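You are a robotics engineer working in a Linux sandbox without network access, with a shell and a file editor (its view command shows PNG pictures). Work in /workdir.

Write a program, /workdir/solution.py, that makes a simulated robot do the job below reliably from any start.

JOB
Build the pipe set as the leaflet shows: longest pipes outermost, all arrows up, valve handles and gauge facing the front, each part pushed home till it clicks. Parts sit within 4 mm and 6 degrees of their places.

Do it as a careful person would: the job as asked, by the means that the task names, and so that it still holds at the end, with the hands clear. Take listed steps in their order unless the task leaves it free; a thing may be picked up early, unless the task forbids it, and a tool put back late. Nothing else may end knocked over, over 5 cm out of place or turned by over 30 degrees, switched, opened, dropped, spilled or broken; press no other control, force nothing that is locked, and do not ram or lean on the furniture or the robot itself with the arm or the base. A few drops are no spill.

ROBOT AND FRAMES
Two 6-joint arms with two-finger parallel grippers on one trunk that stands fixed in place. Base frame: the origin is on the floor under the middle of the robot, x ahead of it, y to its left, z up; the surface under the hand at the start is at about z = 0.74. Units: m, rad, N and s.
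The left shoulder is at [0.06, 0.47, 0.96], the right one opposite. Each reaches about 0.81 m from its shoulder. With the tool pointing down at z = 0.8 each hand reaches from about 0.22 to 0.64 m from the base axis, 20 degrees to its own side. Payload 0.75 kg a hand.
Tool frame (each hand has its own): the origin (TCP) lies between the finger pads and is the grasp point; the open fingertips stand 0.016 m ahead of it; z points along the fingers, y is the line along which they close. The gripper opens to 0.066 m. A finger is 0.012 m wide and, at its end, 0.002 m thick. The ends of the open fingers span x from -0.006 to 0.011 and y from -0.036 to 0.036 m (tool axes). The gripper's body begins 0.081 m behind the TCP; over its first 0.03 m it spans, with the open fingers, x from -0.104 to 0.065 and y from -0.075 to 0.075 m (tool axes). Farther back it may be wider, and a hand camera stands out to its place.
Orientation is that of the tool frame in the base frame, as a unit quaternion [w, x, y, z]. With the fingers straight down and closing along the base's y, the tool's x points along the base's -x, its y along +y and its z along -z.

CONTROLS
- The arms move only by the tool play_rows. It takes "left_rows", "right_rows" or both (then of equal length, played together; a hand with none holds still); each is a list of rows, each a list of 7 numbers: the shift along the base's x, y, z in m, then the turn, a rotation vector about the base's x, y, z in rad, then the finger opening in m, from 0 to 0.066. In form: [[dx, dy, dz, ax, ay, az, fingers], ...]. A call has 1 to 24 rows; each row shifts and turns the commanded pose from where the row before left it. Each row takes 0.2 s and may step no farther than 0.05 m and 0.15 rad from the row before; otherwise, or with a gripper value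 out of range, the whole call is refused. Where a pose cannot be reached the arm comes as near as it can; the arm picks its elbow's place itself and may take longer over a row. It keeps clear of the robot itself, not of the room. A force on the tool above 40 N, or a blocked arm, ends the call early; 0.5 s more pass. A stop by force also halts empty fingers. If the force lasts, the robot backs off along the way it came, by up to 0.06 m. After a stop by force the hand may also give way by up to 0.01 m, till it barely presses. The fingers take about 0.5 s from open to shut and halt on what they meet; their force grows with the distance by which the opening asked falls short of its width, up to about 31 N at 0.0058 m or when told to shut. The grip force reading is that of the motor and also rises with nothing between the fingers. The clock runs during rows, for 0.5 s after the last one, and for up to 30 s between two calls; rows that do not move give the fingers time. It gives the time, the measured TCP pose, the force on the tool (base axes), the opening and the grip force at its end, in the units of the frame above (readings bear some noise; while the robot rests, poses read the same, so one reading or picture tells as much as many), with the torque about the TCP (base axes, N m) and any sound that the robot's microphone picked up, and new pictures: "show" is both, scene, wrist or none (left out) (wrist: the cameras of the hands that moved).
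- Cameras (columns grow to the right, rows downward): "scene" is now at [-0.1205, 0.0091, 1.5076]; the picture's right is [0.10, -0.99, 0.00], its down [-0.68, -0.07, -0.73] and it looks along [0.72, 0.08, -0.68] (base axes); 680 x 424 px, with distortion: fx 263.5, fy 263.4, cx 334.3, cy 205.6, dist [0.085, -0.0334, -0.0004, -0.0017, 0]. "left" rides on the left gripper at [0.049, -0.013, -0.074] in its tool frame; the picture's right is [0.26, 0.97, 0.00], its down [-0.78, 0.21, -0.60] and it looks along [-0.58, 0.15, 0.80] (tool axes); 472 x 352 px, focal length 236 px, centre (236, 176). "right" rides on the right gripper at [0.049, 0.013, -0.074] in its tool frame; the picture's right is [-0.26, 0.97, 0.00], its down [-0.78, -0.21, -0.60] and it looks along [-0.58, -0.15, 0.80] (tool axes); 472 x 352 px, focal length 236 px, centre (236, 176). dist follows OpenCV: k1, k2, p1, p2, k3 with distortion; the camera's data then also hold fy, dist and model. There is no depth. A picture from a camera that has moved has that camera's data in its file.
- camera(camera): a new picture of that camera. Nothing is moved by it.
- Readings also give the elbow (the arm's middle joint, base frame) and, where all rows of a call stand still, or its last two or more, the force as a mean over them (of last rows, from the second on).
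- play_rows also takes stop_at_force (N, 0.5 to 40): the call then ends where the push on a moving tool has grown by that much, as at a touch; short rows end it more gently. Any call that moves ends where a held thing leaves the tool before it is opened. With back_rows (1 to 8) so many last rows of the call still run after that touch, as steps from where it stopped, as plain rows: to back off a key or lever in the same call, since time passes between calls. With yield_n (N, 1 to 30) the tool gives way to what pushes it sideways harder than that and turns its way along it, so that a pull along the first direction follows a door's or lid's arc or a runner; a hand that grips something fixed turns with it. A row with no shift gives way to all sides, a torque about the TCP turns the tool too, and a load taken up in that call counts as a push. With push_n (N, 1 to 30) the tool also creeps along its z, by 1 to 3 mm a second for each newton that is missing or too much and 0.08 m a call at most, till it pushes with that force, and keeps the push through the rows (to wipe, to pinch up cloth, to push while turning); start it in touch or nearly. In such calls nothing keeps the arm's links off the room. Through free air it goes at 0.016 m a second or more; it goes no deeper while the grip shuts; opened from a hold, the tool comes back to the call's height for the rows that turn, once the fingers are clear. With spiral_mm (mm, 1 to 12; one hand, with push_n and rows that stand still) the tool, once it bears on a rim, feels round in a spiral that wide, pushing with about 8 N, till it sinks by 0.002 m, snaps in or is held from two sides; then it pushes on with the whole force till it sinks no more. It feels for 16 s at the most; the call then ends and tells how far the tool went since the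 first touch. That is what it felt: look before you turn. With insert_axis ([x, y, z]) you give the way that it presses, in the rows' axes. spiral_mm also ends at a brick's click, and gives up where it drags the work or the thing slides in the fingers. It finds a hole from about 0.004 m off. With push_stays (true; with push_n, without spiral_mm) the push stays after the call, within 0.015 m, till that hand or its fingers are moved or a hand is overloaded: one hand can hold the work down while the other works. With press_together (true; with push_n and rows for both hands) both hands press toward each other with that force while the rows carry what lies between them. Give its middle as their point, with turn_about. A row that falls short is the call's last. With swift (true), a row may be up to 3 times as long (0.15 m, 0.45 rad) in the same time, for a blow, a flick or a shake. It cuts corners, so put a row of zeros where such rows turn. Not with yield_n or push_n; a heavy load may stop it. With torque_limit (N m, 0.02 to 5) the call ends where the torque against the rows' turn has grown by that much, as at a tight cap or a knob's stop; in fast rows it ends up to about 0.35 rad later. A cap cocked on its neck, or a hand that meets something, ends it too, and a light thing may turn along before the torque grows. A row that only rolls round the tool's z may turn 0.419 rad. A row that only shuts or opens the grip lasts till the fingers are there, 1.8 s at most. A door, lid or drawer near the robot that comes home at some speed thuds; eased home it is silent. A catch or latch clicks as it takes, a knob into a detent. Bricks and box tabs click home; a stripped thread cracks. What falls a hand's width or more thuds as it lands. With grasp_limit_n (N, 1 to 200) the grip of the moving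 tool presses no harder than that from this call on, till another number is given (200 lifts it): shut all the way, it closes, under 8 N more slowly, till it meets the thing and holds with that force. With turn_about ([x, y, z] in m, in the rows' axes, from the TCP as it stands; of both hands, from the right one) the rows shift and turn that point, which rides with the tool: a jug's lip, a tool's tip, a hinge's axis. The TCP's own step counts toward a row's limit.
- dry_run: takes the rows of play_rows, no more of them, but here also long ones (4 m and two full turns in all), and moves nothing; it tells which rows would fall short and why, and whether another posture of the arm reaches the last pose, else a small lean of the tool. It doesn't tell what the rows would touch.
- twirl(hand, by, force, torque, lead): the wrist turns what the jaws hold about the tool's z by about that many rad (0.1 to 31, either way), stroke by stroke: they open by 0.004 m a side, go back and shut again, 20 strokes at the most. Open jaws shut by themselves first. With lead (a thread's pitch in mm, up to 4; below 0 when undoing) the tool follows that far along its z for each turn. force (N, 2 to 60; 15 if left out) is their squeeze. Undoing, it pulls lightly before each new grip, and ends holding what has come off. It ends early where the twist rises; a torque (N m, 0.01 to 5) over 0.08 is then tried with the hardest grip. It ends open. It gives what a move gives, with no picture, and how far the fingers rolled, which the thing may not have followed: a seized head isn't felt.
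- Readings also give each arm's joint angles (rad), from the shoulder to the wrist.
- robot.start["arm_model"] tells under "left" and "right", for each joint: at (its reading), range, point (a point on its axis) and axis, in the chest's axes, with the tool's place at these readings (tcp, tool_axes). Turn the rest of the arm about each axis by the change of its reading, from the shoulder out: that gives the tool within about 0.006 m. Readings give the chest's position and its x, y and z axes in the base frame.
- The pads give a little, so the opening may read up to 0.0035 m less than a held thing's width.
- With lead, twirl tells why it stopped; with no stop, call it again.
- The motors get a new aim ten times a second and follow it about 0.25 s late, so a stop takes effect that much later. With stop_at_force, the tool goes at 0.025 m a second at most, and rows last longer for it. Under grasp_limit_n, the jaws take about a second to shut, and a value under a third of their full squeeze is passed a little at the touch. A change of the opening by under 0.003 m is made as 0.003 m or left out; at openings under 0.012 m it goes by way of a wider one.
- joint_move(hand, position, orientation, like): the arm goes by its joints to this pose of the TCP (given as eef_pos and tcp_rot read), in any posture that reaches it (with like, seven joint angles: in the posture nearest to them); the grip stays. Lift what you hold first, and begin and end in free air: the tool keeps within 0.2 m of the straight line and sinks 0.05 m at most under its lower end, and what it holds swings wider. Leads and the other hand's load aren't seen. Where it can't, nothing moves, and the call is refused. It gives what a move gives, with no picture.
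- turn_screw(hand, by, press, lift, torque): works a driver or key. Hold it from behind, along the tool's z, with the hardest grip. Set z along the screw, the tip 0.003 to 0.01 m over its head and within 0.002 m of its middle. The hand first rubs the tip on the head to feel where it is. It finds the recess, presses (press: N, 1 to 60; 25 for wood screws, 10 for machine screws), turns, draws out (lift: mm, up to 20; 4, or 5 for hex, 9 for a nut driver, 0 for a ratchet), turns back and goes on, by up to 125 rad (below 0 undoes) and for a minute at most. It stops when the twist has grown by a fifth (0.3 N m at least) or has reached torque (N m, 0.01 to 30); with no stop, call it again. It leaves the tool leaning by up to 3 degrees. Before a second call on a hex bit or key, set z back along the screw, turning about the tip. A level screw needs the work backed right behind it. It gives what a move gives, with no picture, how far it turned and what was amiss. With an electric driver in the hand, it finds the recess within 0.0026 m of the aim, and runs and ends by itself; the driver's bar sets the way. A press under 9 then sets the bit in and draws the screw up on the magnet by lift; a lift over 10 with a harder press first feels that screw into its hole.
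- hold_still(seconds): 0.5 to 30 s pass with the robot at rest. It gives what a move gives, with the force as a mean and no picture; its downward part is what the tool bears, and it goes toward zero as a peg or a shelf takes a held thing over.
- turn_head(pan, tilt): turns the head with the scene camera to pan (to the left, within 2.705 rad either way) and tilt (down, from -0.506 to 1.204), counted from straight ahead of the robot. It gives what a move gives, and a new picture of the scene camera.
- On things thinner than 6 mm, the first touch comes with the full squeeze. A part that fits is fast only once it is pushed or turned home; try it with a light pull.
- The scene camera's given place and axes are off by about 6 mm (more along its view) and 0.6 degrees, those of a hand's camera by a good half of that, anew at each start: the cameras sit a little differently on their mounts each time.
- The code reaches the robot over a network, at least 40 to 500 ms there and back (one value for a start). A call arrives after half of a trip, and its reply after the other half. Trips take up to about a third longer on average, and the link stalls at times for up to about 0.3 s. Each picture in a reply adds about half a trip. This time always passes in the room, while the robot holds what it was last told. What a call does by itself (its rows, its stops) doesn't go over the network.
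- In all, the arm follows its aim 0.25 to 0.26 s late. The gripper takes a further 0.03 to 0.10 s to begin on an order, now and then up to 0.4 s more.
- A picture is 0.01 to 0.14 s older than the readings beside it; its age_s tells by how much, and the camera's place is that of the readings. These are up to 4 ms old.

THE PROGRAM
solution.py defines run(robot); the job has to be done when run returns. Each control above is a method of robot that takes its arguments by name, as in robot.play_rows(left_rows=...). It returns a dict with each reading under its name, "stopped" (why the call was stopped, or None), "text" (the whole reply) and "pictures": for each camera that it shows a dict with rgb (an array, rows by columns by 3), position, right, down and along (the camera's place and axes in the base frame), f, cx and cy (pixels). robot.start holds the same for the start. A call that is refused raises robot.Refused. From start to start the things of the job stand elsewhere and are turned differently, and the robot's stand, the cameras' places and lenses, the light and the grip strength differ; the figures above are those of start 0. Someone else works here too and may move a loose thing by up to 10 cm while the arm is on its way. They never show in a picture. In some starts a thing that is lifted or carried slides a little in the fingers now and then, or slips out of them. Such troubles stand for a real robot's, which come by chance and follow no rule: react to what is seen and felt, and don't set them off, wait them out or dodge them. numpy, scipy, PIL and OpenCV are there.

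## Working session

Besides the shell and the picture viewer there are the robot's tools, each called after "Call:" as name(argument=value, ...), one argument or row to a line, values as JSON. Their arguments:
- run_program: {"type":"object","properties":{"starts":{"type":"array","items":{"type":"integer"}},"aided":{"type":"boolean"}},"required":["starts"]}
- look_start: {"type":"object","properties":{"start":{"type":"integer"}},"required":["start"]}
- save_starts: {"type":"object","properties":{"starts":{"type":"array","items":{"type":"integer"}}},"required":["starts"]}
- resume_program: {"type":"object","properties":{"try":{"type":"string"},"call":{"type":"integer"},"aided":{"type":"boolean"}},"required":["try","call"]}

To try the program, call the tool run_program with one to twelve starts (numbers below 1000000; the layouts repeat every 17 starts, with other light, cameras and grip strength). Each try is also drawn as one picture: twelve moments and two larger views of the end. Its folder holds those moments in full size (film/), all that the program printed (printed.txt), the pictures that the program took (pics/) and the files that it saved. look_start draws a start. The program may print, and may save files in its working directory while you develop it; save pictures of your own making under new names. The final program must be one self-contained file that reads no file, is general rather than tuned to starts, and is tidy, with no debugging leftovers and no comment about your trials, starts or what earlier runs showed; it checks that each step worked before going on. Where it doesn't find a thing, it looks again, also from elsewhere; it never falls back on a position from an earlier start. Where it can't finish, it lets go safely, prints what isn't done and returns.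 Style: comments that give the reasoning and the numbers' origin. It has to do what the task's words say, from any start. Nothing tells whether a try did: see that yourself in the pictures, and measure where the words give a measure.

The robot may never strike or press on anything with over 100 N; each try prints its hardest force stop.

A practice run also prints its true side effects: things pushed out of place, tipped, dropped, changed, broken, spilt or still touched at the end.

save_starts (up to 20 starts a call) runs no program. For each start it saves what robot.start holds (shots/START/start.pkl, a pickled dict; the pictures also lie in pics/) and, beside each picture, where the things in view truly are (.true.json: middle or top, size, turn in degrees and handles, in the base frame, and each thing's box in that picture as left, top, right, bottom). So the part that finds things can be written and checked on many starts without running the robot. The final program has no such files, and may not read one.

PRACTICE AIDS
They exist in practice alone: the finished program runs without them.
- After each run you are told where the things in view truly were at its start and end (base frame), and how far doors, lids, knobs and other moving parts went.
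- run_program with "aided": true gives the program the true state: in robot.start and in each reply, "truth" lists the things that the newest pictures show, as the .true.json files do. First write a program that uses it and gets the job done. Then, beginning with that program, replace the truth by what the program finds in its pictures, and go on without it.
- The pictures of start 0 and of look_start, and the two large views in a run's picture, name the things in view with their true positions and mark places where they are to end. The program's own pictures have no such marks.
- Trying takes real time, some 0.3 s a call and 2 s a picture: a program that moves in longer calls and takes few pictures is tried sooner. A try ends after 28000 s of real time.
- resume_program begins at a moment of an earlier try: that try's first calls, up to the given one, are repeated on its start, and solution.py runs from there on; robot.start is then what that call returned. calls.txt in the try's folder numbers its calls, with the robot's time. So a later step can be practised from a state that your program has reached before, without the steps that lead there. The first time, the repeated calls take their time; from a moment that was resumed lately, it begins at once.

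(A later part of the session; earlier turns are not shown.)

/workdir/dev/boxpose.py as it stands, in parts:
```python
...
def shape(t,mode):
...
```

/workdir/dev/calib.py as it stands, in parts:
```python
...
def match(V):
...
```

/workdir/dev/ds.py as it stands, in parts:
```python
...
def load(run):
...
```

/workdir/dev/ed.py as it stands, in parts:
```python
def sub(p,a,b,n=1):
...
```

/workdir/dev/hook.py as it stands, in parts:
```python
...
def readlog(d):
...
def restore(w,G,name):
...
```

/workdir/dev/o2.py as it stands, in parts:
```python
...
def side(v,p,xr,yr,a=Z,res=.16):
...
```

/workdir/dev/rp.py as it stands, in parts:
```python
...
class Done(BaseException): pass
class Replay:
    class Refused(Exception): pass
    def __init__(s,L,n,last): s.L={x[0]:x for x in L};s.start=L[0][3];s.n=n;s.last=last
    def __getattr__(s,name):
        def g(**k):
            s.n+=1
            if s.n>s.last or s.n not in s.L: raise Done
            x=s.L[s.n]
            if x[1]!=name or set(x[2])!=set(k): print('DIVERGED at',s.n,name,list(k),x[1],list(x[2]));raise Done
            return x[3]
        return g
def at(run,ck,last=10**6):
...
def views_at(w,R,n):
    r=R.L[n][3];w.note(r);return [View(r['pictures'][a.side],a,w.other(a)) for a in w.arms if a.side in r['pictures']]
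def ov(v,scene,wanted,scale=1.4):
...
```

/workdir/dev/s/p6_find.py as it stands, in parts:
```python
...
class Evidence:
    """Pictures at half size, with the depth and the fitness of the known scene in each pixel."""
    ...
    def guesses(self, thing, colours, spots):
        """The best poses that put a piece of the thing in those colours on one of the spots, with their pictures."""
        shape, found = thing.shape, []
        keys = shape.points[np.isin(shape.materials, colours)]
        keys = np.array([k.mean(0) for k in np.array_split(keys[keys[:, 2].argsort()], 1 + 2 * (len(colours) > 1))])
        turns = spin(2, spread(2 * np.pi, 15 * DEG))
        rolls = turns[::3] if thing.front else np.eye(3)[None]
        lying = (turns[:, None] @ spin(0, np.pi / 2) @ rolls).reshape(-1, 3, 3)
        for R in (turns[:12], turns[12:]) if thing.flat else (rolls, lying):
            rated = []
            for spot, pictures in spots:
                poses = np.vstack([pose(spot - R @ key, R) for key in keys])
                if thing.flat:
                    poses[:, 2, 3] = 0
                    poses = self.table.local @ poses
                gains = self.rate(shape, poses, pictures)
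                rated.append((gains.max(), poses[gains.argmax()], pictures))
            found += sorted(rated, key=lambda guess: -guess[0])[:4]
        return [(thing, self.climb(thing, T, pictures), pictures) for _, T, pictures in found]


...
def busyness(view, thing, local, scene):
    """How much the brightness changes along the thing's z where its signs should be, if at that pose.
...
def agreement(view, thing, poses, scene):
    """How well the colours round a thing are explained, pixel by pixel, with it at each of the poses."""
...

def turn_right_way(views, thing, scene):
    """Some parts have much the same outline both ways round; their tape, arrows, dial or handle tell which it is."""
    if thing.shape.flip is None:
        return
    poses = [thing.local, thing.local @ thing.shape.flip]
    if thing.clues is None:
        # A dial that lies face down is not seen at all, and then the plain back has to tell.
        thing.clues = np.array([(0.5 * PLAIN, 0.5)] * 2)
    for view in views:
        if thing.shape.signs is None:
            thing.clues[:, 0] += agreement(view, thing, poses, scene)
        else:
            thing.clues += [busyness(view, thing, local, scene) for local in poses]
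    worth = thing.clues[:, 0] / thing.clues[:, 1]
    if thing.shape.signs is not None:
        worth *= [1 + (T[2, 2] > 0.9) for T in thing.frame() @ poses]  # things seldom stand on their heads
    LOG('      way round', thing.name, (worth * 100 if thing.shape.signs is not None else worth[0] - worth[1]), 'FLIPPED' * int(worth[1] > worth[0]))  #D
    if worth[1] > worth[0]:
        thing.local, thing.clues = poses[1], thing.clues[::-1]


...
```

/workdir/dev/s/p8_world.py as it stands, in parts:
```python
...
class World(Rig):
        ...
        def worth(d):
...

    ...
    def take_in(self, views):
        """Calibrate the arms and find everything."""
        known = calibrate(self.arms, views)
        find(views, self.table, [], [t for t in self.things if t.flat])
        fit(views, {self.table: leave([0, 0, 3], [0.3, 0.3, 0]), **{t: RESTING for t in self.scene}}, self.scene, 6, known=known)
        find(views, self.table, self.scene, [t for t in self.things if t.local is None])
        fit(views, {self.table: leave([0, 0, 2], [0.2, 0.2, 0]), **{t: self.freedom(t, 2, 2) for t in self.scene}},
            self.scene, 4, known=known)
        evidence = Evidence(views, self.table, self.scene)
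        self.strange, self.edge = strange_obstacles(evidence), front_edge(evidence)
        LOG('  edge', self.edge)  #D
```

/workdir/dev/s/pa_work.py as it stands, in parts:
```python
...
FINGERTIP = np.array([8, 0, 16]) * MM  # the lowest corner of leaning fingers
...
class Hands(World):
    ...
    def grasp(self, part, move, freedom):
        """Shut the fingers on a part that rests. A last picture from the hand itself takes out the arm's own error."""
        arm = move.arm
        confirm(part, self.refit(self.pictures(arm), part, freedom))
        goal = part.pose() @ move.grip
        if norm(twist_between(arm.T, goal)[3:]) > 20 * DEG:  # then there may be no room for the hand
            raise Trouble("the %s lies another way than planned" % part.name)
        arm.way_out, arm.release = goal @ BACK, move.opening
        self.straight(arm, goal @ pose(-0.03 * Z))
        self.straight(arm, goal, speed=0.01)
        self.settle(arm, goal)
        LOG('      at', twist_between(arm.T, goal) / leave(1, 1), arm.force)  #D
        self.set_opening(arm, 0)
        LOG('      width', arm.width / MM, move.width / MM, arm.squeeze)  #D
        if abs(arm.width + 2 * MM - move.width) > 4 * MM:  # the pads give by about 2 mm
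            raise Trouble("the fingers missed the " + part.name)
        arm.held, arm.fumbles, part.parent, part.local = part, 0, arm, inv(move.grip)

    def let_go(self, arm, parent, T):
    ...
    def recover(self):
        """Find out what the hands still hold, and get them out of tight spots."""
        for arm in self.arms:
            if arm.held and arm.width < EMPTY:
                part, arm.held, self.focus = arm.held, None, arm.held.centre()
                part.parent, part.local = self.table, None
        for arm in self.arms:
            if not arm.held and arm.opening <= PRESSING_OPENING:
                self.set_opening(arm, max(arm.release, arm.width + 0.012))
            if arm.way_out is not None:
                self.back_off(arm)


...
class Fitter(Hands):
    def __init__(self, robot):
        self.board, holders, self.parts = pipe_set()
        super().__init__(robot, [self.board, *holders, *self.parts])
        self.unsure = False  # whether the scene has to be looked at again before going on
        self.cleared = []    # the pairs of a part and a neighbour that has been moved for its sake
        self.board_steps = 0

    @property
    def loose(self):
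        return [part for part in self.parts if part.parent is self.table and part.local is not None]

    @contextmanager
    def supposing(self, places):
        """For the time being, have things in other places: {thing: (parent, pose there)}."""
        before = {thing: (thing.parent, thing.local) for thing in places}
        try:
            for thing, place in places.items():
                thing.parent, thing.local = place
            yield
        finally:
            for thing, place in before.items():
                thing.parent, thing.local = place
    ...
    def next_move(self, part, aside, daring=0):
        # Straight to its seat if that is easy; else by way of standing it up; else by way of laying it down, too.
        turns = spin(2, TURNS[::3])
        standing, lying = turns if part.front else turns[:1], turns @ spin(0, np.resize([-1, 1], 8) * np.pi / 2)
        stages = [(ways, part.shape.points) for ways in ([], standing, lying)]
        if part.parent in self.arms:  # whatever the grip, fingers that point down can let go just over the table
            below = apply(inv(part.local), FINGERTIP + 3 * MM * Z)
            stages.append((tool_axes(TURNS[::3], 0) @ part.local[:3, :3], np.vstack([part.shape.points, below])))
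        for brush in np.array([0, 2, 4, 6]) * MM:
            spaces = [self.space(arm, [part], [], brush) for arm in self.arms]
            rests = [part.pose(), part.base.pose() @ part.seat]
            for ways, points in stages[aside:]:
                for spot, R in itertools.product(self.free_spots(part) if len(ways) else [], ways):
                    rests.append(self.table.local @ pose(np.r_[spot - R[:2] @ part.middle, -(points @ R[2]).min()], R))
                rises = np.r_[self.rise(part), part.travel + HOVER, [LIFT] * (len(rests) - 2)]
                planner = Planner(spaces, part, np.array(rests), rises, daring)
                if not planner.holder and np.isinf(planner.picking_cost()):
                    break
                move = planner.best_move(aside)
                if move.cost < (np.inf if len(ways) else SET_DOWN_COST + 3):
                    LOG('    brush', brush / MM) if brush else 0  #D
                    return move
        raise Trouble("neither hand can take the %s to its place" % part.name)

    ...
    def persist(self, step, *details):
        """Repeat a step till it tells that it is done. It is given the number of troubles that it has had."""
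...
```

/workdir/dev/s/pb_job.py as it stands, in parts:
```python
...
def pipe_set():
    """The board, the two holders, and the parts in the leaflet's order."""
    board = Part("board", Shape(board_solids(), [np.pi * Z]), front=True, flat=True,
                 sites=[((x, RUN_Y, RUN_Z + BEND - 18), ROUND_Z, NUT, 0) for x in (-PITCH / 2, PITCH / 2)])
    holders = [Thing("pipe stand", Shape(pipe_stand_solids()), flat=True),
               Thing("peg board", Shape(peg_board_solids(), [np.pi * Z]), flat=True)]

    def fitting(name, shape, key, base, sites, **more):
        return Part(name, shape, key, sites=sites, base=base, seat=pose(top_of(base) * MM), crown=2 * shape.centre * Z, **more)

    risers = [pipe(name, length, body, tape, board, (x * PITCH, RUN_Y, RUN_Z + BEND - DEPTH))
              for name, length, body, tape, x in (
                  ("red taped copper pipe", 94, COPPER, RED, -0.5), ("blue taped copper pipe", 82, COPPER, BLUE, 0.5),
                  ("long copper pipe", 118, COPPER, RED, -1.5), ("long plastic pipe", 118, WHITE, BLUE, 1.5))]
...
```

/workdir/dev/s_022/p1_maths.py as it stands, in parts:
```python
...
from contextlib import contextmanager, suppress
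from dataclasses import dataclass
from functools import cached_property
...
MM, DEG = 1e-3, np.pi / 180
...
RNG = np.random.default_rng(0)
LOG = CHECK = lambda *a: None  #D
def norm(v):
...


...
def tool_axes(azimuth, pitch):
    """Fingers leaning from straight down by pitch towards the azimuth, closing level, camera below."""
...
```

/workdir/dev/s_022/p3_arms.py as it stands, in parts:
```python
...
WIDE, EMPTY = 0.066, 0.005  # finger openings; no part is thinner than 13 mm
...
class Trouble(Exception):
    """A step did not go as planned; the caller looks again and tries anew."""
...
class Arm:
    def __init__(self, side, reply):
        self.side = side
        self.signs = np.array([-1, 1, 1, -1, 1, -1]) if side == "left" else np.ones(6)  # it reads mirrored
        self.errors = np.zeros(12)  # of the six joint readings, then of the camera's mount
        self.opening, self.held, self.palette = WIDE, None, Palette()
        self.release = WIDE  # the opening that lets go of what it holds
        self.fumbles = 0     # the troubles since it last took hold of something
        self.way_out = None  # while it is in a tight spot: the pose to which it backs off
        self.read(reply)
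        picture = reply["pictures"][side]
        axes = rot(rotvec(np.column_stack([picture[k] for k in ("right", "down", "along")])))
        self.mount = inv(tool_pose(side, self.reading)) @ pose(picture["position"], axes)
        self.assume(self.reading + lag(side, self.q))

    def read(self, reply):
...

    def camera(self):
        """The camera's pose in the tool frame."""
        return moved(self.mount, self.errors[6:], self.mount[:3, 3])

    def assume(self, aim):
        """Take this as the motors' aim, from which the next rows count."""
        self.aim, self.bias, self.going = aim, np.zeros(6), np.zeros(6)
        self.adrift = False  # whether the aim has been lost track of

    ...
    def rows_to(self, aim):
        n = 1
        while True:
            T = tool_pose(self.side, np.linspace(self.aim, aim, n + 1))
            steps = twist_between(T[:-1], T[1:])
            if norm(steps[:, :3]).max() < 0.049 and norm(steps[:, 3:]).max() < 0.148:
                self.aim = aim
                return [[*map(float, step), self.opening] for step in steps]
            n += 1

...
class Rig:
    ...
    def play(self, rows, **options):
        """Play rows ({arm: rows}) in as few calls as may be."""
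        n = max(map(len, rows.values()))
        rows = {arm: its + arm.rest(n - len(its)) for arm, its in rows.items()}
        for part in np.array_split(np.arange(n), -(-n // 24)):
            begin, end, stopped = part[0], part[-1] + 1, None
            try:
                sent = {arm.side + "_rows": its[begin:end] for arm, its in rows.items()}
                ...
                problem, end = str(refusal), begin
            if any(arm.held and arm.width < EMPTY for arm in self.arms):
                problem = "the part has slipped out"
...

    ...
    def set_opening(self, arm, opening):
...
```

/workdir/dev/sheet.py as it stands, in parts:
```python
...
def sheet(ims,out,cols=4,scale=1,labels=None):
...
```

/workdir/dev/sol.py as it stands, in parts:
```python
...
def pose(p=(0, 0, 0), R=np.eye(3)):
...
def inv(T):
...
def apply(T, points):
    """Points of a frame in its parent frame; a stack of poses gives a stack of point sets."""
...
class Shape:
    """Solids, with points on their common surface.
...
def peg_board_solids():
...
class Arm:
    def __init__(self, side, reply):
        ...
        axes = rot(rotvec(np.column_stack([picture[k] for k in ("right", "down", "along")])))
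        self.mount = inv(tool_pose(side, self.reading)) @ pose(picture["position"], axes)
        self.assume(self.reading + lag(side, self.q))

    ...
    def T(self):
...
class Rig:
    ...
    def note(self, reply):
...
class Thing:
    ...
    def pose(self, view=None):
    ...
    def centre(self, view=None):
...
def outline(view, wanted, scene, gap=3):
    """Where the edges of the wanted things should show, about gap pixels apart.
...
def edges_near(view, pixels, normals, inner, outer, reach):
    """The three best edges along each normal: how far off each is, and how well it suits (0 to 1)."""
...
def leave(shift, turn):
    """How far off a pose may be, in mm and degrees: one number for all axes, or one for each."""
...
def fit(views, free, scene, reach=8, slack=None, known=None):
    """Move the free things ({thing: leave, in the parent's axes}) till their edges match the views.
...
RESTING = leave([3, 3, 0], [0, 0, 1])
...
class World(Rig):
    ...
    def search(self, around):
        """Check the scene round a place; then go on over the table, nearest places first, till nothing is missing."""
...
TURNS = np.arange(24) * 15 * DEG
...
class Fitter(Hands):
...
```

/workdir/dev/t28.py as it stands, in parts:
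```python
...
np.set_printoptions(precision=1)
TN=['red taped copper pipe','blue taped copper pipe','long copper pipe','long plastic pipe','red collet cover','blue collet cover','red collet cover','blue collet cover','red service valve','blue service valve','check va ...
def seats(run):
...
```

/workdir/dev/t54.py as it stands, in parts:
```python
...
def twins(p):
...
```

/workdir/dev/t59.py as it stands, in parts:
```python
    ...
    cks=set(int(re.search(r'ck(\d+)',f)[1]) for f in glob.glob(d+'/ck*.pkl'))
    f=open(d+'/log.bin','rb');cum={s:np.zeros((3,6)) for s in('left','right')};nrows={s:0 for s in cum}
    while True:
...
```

View /workdir/v/a.png

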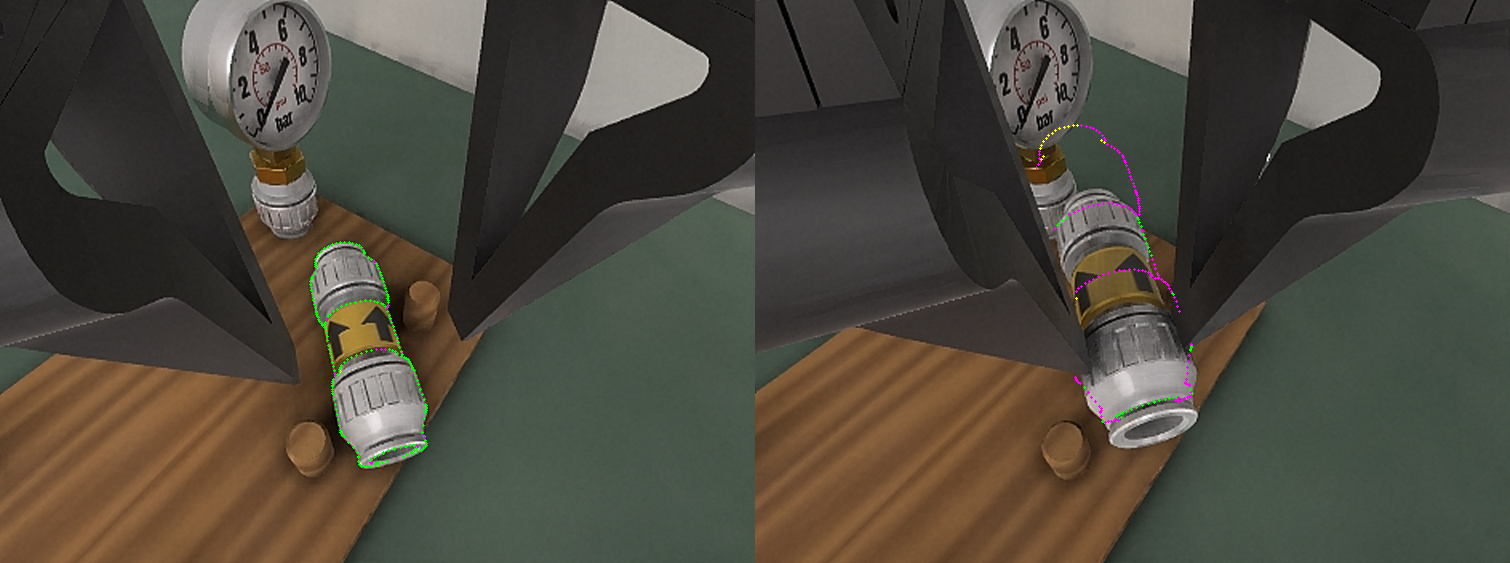

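```bash
cd /workdir/dev; cat > t60.py <<'E'
from rp import *
w,R=at('027_start152',393);np.set_printoptions(precision=1,suppress=True)
ims=[]
pb=w.things[2]
for n in (403,):
    v=views_at(w,R,n)[0];ims.append(ov(v,w.scene,[pb,w.parts[10]],1.6))
for n in (404,405,406):
    r=R.L[n][3];w.note(r);a=w.arms[1];print(n,a.T[:3,3]*1e3,a.force,a.width)
    for s in (1,-1): print('  tip in pegboard',apply(inv(pb.pose())@a.T,[0.003,s*a.width/2,.016])*1e3)
print(apply(inv(pb.pose()),w.parts[10].centre())*1e3)
sheet(ims,'/workdir/v/a.png',1)
E
python3 t60.py
```

```text
404 [ 476.5 -374.7  807.1] [1.9 0.7 3.9] 0.042
  tip in pegboard [-5.1 33.7 52.1]
  tip in pegboard [-37.7  60.2  52.8]
405 [ 477.3 -374.5  786.3] [-3.9 -0.6 25.3] 0.0411
  tip in pegboard [-5.2 33.3 31.3]
  tip in pegboard [-37.5  58.7  32. ]
406 [ 477.2 -374.6  786.8] [-0.1 -0.5  4.8] 0.0417
  tip in pegboard [-5.1 33.3 31.7]
  tip in pegboard [-37.9  59.   32.4]
[-36.   33.3  27.3]
```

View /workdir/v/a.png

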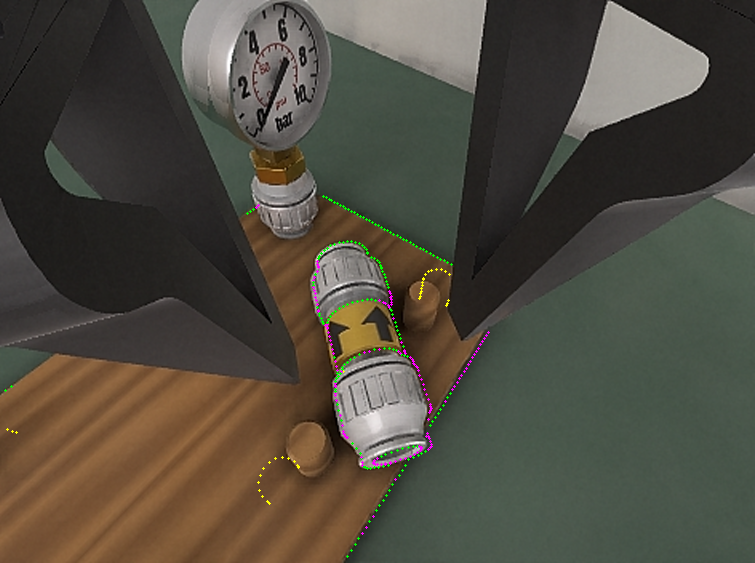

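```bash
cd /workdir/dev; cat > t61.py <<'E'
from rp import *
import glob
np.set_printoptions(precision=1,suppress=True)
for d in sorted(glob.glob('/workdir/runs/02[4-7]_*')):
    run=d.split('/')[-1]
    ck=sorted(int(re.search(r'ck(\d+)',f)[1]) for f in glob.glob(d+'/ck*.pkl'))[1]
    S=pickle.load(open(f'{d}/ck{ck}.pkl','rb'))
    ya=[round(np.degrees(np.arctan2(t[0][1,0],t[0][0,0]))) for t in S['things'][:3]]
    g=S['things'][3+11][0];pb=S['things'][2][0]
    print(run,int(run.split('start')[1])%17,ya,apply(inv(pb),g[:3,3])*1e3,[ (apply(inv(pb),S['things'][3+k][0][:3,3])*1e3).round() for k in (8,9,10) if S['things'][3+k][0][2,2]>.9])
E
python3 t61.py; grep -n "def pipe_stand_solids" -A8 s/p2_shapes.py
```

```text
024_start65 14 [-91, 128, -75] [74.9 42.1 12.6] [array([-71., -42.,  12.]), array([ -3., -42.,  12.])]
024_start66 15 [-90, -106, -107] [75.2 42.1 12.6] [array([-71., -42.,  12.]), array([ 65., -42.,  12.])]
024_start67 16 [97, -99, -83] [75.  42.5 12.6] [array([-71., -42.,  12.])]
024_start68 0 [-94, -109, -82] [75.2 42.8 12.7] [array([-71., -41.,  12.]), array([ 65., -42.,  12.])]
024_start69 1 [-91, 92, 84] [-75.1 -42.4  11. ] [array([ 3., 42., 11.])]
024_start71 3 [-90, -61, -79] [75.5 42.7 11.9] [array([ -2., -42.,  11.])]
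024_start72 4 [93, -69, -90] [76.  42.5 12.2] [array([ 66., -42.,  12.])]
024_start75 7 [-87, 92, -109] [75.5 42.2 12.9] [array([ 66., -42.,  13.]), array([ -3., -42.,  13.])]
024_start77 9 [4, 109, -100] [29.7 42.9 27.4] [array([ 66., -42.,  11.]), array([ -2., -42.,  12.])]
024_start79 11 [-89, -124, -121] [111.8  22.1  26.1] [array([-71., -42.,  11.])]
024_start80 12 [-91, 110, 78] [-75.1 -42.3  11.7] [array([-65.,  42.,  11.]), array([ 2., 42., 12.])]
024_start81 13 [-159, 104, 76] [-74.9 -42.1  13.8] [array([71., 42., 12.]), array([-65.,  42.,  13.]), array([ 3., 42., 13.])]
025_start100 15 [-90, -106, -107] [75.2 42.3 12.8] [array([-71., -42.,  12.]), array([ 65., -42.,  12.])]
025_start101 16 [97, -100, 97] [-75.1 -42.6  12.2] [array([70., 42., 13.])]
025_start86 1 [-91, -88, -96] [75.3 42.3 11.1] [array([ -3., -42.,  11.])]
025_start87 2 [-95, -98, -92] [75.5 42.7 11.9] [array([-70., -41.,  11.]), array([ 66., -42.,  11.]), array([ -2., -42.,  12.])]
025_start88 3 [-90, -61, 101] [-75.6 -42.6  11.8] [array([ 2., 42., 11.])]
025_start89 4 [94, -69, 90] [-75.7 -42.8  11.7] [array([-66.,  42.,  11.])]
025_start92 7 [-87, 92, -109] [75.1 42.1 12.8] [array([ 65., -42.,  12.]), array([ -3., -42.,  12.])]
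025_start93 8 [-90, 102, -115] [75.4 43.4 12.1] [array([ 65., -43.,  10.]), array([ -3., -42.,  11.])]
025_start94 9 [4, 109, -100] [29.8 42.8 27.2] [array([ 66., -42.,  11.]), array([ -2., -42.,  11.])]
025_start95 10 [-86, 91, -99] [75.5 43.2 12.5] [array([-71., -42.,  12.]), array([ 65., -42.,  12.])]
025_start97 12 [-91, 110, -102] [75.2 42.2 12. ] [array([ 65., -42.,  11.]), array([ -3., -42.,  12.])]
025_start98 13 [-158, -76, -104] [75.2 41.9 13.5] [array([-71., -42.,  12.]), array([ 65., -42.,  13.]), array([ -3., -42.,  13.])]
026_start102 0 [-94, -108, 98] [-74.9 -42.4  13.3] [array([71., 42., 12.]), array([-65.,  42.,  13.])]
026_start103 1 [-91, -88, -96] [75.4 42.2 10.9] [array([ -3., -42.,  11.])]
026_start105 3 [-90, -61, 101] [-75.6 -42.6  12.1] [array([ 2., 42., 12.])]
026_start106 4 [94, -69, -90] [75.3 43.1 11.6] [array([ 66., -42.,  11.])]
026_start107 5 [-84, -113, -103] [74.8 42.2 12.3] [array([ 65., -42.,  12.]), array([ -3., -42.,  12.])]
026_start108 6 [-89, -108, -97] [75.1 41.8 12. ] [array([ 65., -42.,  12.]), array([ -3., -42.,  12.])]
026_start111 9 [4, 109, -100] [29.8 42.7 26.9] [array([ 66., -42.,  11.]), array([ -2., -42.,  12.])]
026_start113 11 [-89, -124, 59] [-111.7  -22.3   26.7] [array([71., 42., 11.])]
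026_start115 13 [-159, 104, -104] [75.5 42.3 13.3] [array([-71., -42.,  12.]), array([ 66., -42.,  12.]), array([ -3., -42.,  13.])]
026_start116 14 [-91, -52, -76] [75.  42.3 12.2] [array([-71., -42.,  12.]), array([ -2., -42.,  12.])]
026_start118 16 [97, -100, -83] [75.2 42.2 12.5] [array([-71., -42.,  12.])]
026_start135 16 [97, -100, -83] [75.1 42.5 12.5] [array([-71., -42.,  13.])]
027_start120 1 [-91, -88, 84] [-75.  -42.7   9.8] [array([ 3., 42., 11.])]
027_start121 2 [-95, -98, -92] [75.5 42.6 12.4] [array([-70., -42.,  11.]), array([ 66., -42.,  11.]), array([ -2., -42.,  12.])]
027_start122 3 [-90, -61, -79] [75.6 42.5 11.8] [array([ -2., -42.,  11.])]
027_start123 4 [94, -69, 90] [-75.8 -43.1  12. ] [array([-66.,  41.,  11.])]
027_start124 5 [-84, 67, 77] [-75.  -42.5  12.5] [array([-66.,  42.,  12.]), array([ 3., 42., 12.])]
027_start126 7 [-87, 92, -110] [75.4 42.5 12.7] [array([ 65., -42.,  12.]), array([ -3., -42.,  12.])]
027_start127 8 [-90, 102, -115] [75.2 42.3 12.8] [array([ 65., -42.,  12.]), array([ -3., -42.,  12.])]
027_start129 10 [-86, 90, 81] [-75.2 -43.1  12.8] [array([71., 43., 12.]), array([-65.,  42.,  12.])]
027_start131 12 [-91, 110, -102] [75.6 42.5 11.6] [array([ 66., -42.,  11.]), array([ -2., -42.,  12.])]
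027_start132 13 [-158, -76, -104] [75.7 43.3 12.3] [array([-71., -42.,  12.]), array([ 65., -42.,  12.]), array([ -3., -42.,  13.])]
027_start134 15 [-90, -106, -107] [75.4 42.  12.9] [array([-71., -42.,  12.]), array([ 65., -42.,  12.])]
027_start152 16 [97, -100, 97] [-75.2 -42.5  13. ] [array([71., 42., 12.])]
254:def pipe_stand_solids():
255-    return [box((-98, 98), (-55.5, 55.5), (0, 26), WOOD)]
256-
257-
258-def peg_board_solids():
259-    pegs = ((-72, -42), (-3.5, -42), (64, -42), (-73, 42), (16, 42), (75, 42))
260-    return [box((-100, 100), (-67.5, 67.5), (0, 12), WOOD), *(rod((*p, 12), (*p, 32), 6, WOOD) for p in pegs)]
261-
262-
```

```bash
cd /workdir/dev; cat > t62.py <<'E'
from rp import *
import glob
np.set_printoptions(precision=2,suppress=True)
def score(views,t,scene):
    out=np.zeros(2)
    for v in views:
        P,u,n,a,b,o=outline(v,[t],scene,2)
        k=apply(inv(t.pose()),P)[:,2]>14e-3
        if k.any():
            off,su=edges_near(v,u[k],n[k],a[k],b[k],3)
            sh=(su*np.exp(-.5*(off/.7)**2)).sum(1);sh=sh/(sh+.06)
            out+=sh.sum(),k.sum()
    return out
for d in sorted(glob.glob('/workdir/runs/'+sys.argv[1])):
    run=d.split('/')[-1]
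    ck=sorted(int(re.search(r'ck(\d+)',f)[1]) for f in glob.glob(d+'/ck*.pkl'))[1]
    f=open(d+'/log.bin','rb');L=[pickle.load(f) for _ in range(ck+1)]
    R=Replay(L,ck,10**6);w=Fitter(R);hook.restore(w,vars(sol),f'{d}/ck{ck}.pkl')
    views=sum((views_at(w,R,x[0]) for x in L[1:] if x[3].get('pictures')),[])
    pb=w.things[2];g=w.parts[11]
    if apply(inv(pb.local),g.local[:3,3])[0]<0: pb.local=pb.local@pb.shape.twins[0]
    fit(views,{pb:RESTING},w.scene,4,slack={v:leave(1,.2) for v in views})
    s0=score(views,pb,w.scene);pb.local=pb.local@pb.shape.twins[0];s1=score(views,pb,w.scene)
    print(run,int(run.split('start')[1])%17,s0.round(),s1.round(),round(s0[0]/s0[1],2),round(s1[0]/s1[1],2),flush=True)
E
python3 t62.py '02[67]_*'
```

```text
026_start102 0 [152. 378.] [ 59. 389.] 0.4 0.15
026_start103 1 [191. 449.] [ 63. 458.] 0.42 0.14
026_start105 3 [258. 574.] [116. 608.] 0.45 0.19
026_start106 4 [217. 594.] [ 89. 615.] 0.36 0.14
026_start107 5 [174. 450.] [ 76. 497.] 0.39 0.15
026_start108 6 [149. 355.] [ 61. 351.] 0.42 0.17
026_start111 9 [214. 544.] [ 98. 584.] 0.39 0.17
026_start113 11 [345. 687.] [127. 635.] 0.5 0.2
026_start115 13 [ 58. 190.] [ 30. 246.] 0.31 0.12
026_start116 14 [181. 374.] [ 75. 393.] 0.48 0.19
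026_start118 16 [286. 581.] [ 81. 577.] 0.49 0.14
026_start135 16 [268. 570.] [ 70. 556.] 0.47 0.13
027_start120 1 [166. 443.] [ 59. 449.] 0.37 0.13
027_start121 2 [125. 291.] [ 55. 338.] 0.43 0.16
027_start122 3 [257. 577.] [119. 625.] 0.45 0.19
027_start123 4 [262. 597.] [104. 603.] 0.44 0.17
027_start124 5 [178. 451.] [ 80. 496.] 0.39 0.16
027_start126 7 [142. 448.] [ 78. 488.] 0.32 0.16
027_start127 8 [168. 417.] [ 77. 438.] 0.4 0.18
027_start129 10 [166. 464.] [ 72. 477.] 0.36 0.15
027_start131 12 [173. 399.] [ 82. 444.] 0.43 0.18
027_start132 13 [ 69. 197.] [ 41. 262.] 0.35 0.16
027_start134 15 [183. 465.] [ 74. 456.] 0.39 0.16
027_start152 16 [286. 567.] [ 77. 549.] 0.5 0.14
```

```bash
cd /workdir/dev; cp -r s s_027; cat ed.py; sed -n 1,22p s/p1_maths.py; cat > /tmp/e1.py <<'E'
from ed import sub, cut
# 1 rounding
sub('s/p3_arms.py','''                self.aim = aim
                return [[*map(float, step), self.opening] for step in steps]
''','''                # The robot rounds rows to four places. What that cuts off is carried on, or it would add up to millimetres.
                sums = self.unsent + np.cumsum(steps, 0)
                self.aim, self.unsent = aim, sums[-1] - sums[-1].round(4)
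                return [[*map(float, step), self.opening] for step in np.diff(sums.round(4), axis=0, prepend=0)]
''')
sub('s/p3_arms.py','''        self.aim, self.bias, self.going = aim, np.zeros(6), np.zeros(6)
''','''        self.aim, (self.bias, self.going, self.unsent) = aim, np.zeros((3, 6))
''')
# 2 lost
sub('s/p3_arms.py','''        self.release = WIDE  # the opening that lets go of what it holds
''','''        self.release = WIDE  # the opening that lets go of what it holds
        self.hold = WIDE     # the width that the fingers read when they took hold of it
''')
sub('s/p3_arms.py','''    def camera(self):
''','''    @property
    def has_lost(self):
        """Whether its part has slipped out. Where that was a cover, the fingers may have shut on the pipe in it."""
        return self.held is not None and self.width < max(EMPTY, self.hold - 11 * MM)

    def camera(self):
''')
sub('s/p3_arms.py','''if any(arm.held and arm.width < EMPTY for arm in self.arms):''','''if any(arm.has_lost for arm in self.arms):''')
sub('s/pa_work.py','''            if arm.held and arm.width < EMPTY:''','''            if arm.has_lost:''')
sub('s/pa_work.py','''        arm.held, arm.fumbles, part.parent, part.local = part, 0, arm, inv(move.grip)
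''','''        arm.held, arm.hold, arm.fumbles = part, arm.width, 0
        part.parent, part.local = arm, inv(move.grip)
''')
# 3 reach
sub('s/pa_work.py','''        self.set_opening(arm, 0)
        LOG(''','''        if norm(goal[:3, 3] - arm.T[:3, 3]) > 6 * MM:  # shut there, the fingertips would barely hold it
            raise Trouble("the fingers were stopped short of the " + part.name)
        self.set_opening(arm, 0)
        LOG(''')
# 4 peg board
sub('s/p6_find.py','''def turn_right_way(views, thing, scene):
    """Some parts have much the same outline both ways round; their tape, arrows, dial or handle tell which it is."""
''','''def faint_edges(view, thing, local, scene):
    """How well the edges of wood before wood show, were the thing at that pose. Gives the sum and their number."""
    _, pixels, normals, inner, outer, _ = outline(view, [replace(thing, local=local)], [t for t in scene if t is not thing], 2)
    faint = inner == outer
    if not faint.any():
        return 0, 0
    offset, suits = edges_near(view, pixels[faint], normals[faint], inner[faint], outer[faint], 3)
    return (suits * np.exp(-offset ** 2)).sum(), faint.sum()


def turn_right_way(views, thing, scene):
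    """Some things have much the same outline both ways round; their pegs, tape, arrows, dial or handle tell which it is."""
''')
sub('s/p6_find.py','''        if thing.shape.signs is None:
            thing.clues[:, 0] += agreement(view, thing, poses, scene)
        else:
            thing.clues += [busyness(view, thing, local, scene) for local in poses]
''','''        if thing.flat:
            thing.clues += [faint_edges(view, thing, local, scene) for local in poses]
        elif thing.shape.signs is None:
            thing.clues[:, 0] += agreement(view, thing, poses, scene)
        else:
            thing.clues += [busyness(view, thing, local, scene) for local in poses]
''')
sub('s/p6_find.py','''(worth * 100 if thing.shape.signs is not None else worth[0] - worth[1])''','''(worth * 100 if thing.shape.signs is not None or thing.flat else worth[0] - worth[1])''')
sub('s/pb_job.py','''Shape(peg_board_solids(), [np.pi * Z])''','''Shape(peg_board_solids(), flip=Z)''')
sub('s/p8_world.py','''        evidence = Evidence(views, self.table, self.scene)
        self.strange''','''        for thing in (t for t in self.scene if t.flat):  # only now is it known which pegs are hidden
            turn_right_way(views, thing, self.scene)
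        evidence = Evidence(views, self.table, self.scene)
        self.strange''')
sub('s/p1_maths.py','from dataclasses import dataclass','from dataclasses import dataclass, replace')
# 6 set down
sub('s/pa_work.py','''        if part.parent in self.arms:  # whatever the grip, fingers that point down can let go just over the table
            below = apply(inv(part.local), FINGERTIP + 3 * MM * Z)
            stages.append((tool_axes(TURNS[::3], 0) @ part.local[:3, :3], np.vstack([part.shape.points, below])))
''','''        table = self.table.local
        if part.parent in self.arms:
            table = pose(3 * MM * Z) @ table  # fingertips that touch down that much before the part do no harm
            # Whatever the grip, fingers that point down can let go just over the table.
            tip = apply(inv(part.local), FINGERTIP)
            stages.append((tool_axes(TURNS[::3], 0) @ part.local[:3, :3], np.vstack([part.shape.points, tip])))
''')
sub('s/pa_work.py','''rests.append(self.table.local @ pose(''','''rests.append(table @ pose(''')
E
PYTHONPATH=. python3 /tmp/e1.py; python3 build.py; cat > t63.py <<'E'
"""twin margin of covers and plugs in refit, by replay"""
from rp import *
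import glob,io,contextlib
np.set_printoptions(precision=1,suppress=True,linewidth=220)
r0=sol.Hands.refit
res=[]
def refit(s,views,part,freedom):
    t=r0(s,views,part,freedom)
    if part.shape.flip is None and part.shape.twins and not part.flat:
        keep=part.local;st=sol.RNG.bit_generator.state
        part.local=keep@part.shape.twins[0];f,d=fit(views,{part:freedom},s.scene,10,slack=dict.fromkeys(views,0))[part];part.local=keep
        f0,d0=t[part];res.append((part.name[:6],R.n,len(views),'H' if part.parent in s.arms else 'T',round(f-.35*d-f0+.35*d0),round(f0/(d0+1),2)))
    return t
sol.Hands.refit=refit
for d in sorted(glob.glob('/workdir/runs/'+sys.argv[1])):
    run=d.split('/')[-1];L=open(d+'/log.txt').read().split('\n');res=[]
    cks=sorted(int(re.search(r'ck(\d+)',f)[1]) for f in glob.glob(d+'/ck*.pkl'))
    LL=hook.readlog(d)
    for l in L:
        m=re.match(r'\s*(\d+)\s+\d+s (COLLET|BLANKING).* (pick|seat|take_over) ',l)
        if not m: continue
        n=int(m[1]);ck=max(c for c in cks if c<=n);nxt=min([c for c in cks if c>n]+[10**6])
        R=Replay(LL,ck,nxt);w=Fitter(R);hook.restore(w,vars(sol),f'{d}/ck{ck}.pkl')
        for a in w.arms: a.hold=a.width
        part=[p for p in w.parts if p.name.upper() in l][0]
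        try:
            with contextlib.redirect_stdout(io.StringIO()): w.persist(w.advance,part,'ASIDE' in l)
        except (Done,Trouble): pass
    print(run,' '.join(f'{r[0][0]}{r[1]}{r[3]}{r[2]}:{r[4]}' for r in res),flush=True)
E
sed -i 's/^class Replay:/class Replay:/' rp.py; timeout 550 python3 t63.py '027_start12[126]'
```

```text
def sub(p,a,b,n=1):
    p='/workdir/dev/'+p;s=open(p).read(); assert s.count(a)>=1,(p,a); assert n!=1 or s.count(a)==1,(p,a,s.count(a)); open(p,'w').write(s.replace(a,b))
def cut(p,a,b,new):
    """Replace from the start of a up to the start of b (None: the end)."""
    p='/workdir/dev/'+p;s=open(p).read();i=s.index(a);j=s.index(b,i+1) if b else len(s);open(p,'w').write(s[:i]+new+s[j:])
"""Builds the push-fit pipe set of the leaflet with two soft arms and their hand cameras.

1. Both hands look over the table. The pictures calibrate the arms and show where everything is.
2. If the board bars the way to a part, or its sockets are out of reach, it is drawn aside.
3. Each part, in the leaflet's order, is looked at closely, picked up, passed to the other hand or
   set down where its grip has to change, lined up under both cameras and pushed till it clicks.
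4. After any trouble the hands back off, the place is looked at again and the step is planned anew.
"""
import itertools
import re
from contextlib import contextmanager, suppress
from dataclasses import dataclass
from functools import cached_property

import cv2
import numpy as np
from scipy.ndimage import binary_erosion
from scipy.sparse.csgraph import dijkstra
from scipy.spatial import ConvexHull, cKDTree
from scipy.spatial.transform import Rotation

# ----------------------------------------------------------------------------------------------
2569 lines
027_start121 b518T1:-31 b523H1:-24 b528H1:-28 b528H2:-48
027_start122 
027_start126 
```

```bash
cd /workdir/dev; sed -i 's/part=\[p for p in w.parts if p.name.upper() in l\]\[0\]/part=max([p for p in w.parts if p.name.upper() in l],key=lambda p:len(p.name))/' t63.py; (timeout 560 python3 t63.py '027_start12[1267]' > /tmp/o1.txt 2>&1 &) ; timeout 560 python3 t63.py '027_start1[35]*' > /tmp/o2.txt 2>&1; sleep 5; cat /tmp/o1.txt /tmp/o2.txt
```

```text
027_start121 c33T1:-6 c38H1:-17 c192H1:-14 c192H2:-18 c218T1:-10 c223H1:-15 c226H1:-18 c226H2:-25 c259H1:-13 c259H2:-21 c284T1:-6 c289H1:-11 c292H1:-18 c292H2:-23 b518T1:-31 b523H1:-24 b528H1:-28 b528H2:-48
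027_start122 c34T1:-7 c41H1:-10 c218T1:-10 c226H1:-12 c257T1:-10 c262H1:-13 c265H1:-18 c265H2:-23 c293H1:-16 c293H2:-21 c319T1:8 c327H1:7 c330T1:1 c413T1:0 c418H1:-3 c446H1:1 c446H2:-2
027_start126 c172T1:-5 c177H1:-12 c181H1:-19 c181H2:-31 c215H1:-18 c215H2:-29 c239T1:-6 c247H1:-17 c247H2:-15 c273T1:-18 c281H1:-9
027_start131 c176T1:-8 c181H1:-17 c185H1:-20 c185H2:-29 c231H1:-22 c231H2:-25 c253T1:-6 c286T1:-9 c291H1:-19 c294H1:-21 c294H2:-20 b632T1:-33 b637H1:-25 b641H1:-25 b641H2:-41
027_start132 c263T1:-17 c268H1:-1 c326H1:-11 c326H2:-17 c353T1:-9 c358H1:-10 c386T1:-11 c391H1:-12 b635H1:-37 b635H2:-63
027_start134 c162T1:-6 c168H1:-21 c172H1:-22 c172H2:-31 c194T1:4 c226H1:-20 c226H2:-25 c252T1:-15 c260H1:-7 c263H1:-15 c263H2:-11 b519T1:-27 b526H1:-19 b531H1:-23 b531H2:-51
027_start152 c196H1:-17 c196H2:-17 c220T1:-9 c225H1:-14 c250T1:-12 c258H1:-13 c286T1:-11 c291H1:-9 c295H1:-9 c295H2:-18
```

```bash
cd /workdir/dev; cat > t64.py <<'E'
from rp import *
run='027_start122';L={x[0]:x for x in hook.readlog('/workdir/runs/'+run)}
ims=[]
def crop(n,side,p):
    pic=L[n][3]['pictures'][side];A=np.array([pic['right'],pic['down'],pic['along']]);c=A@(np.array(p)-pic['position'])
    u=(pic['f']*c[:2]/c[2]+[pic['cx'],pic['cy']]).astype(int);r=int(0.035*pic['f']/c[2])
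    im=np.pad(pic['rgb'],((200,200),(200,200),(0,0)))[u[1]+200-r:u[1]+200+r,u[0]+200-r:u[0]+200+r]
    im=cv2.resize(np.ascontiguousarray(im[::-1,::-1]),(300,300),interpolation=cv2.INTER_CUBIC);cv2.putText(im,f'{n}{side[0]}',(5,20),0,.7,(255,255,0),2);ims.append(im)
for n in list(range(28,42))+list(range(309,345))+list(range(391,423)):
    r=L[n][3]
    for s in r.get('pictures') or {}:
        ts=[t for t in r['truth'] if 'blue collet' in t['name'] and not (abs(t['centre'][2]-.817)<.003 and t['centre'][1]>-.05) and abs(t['centre'][1]-.127)>.003]
        if ts:
            try: crop(n,s,ts[0]['centre'])
            except Exception as e: pass
print(len(ims));sheet(ims[:24],'/workdir/v/a.png',6)
E
python3 t64.py
```

```text
24
```

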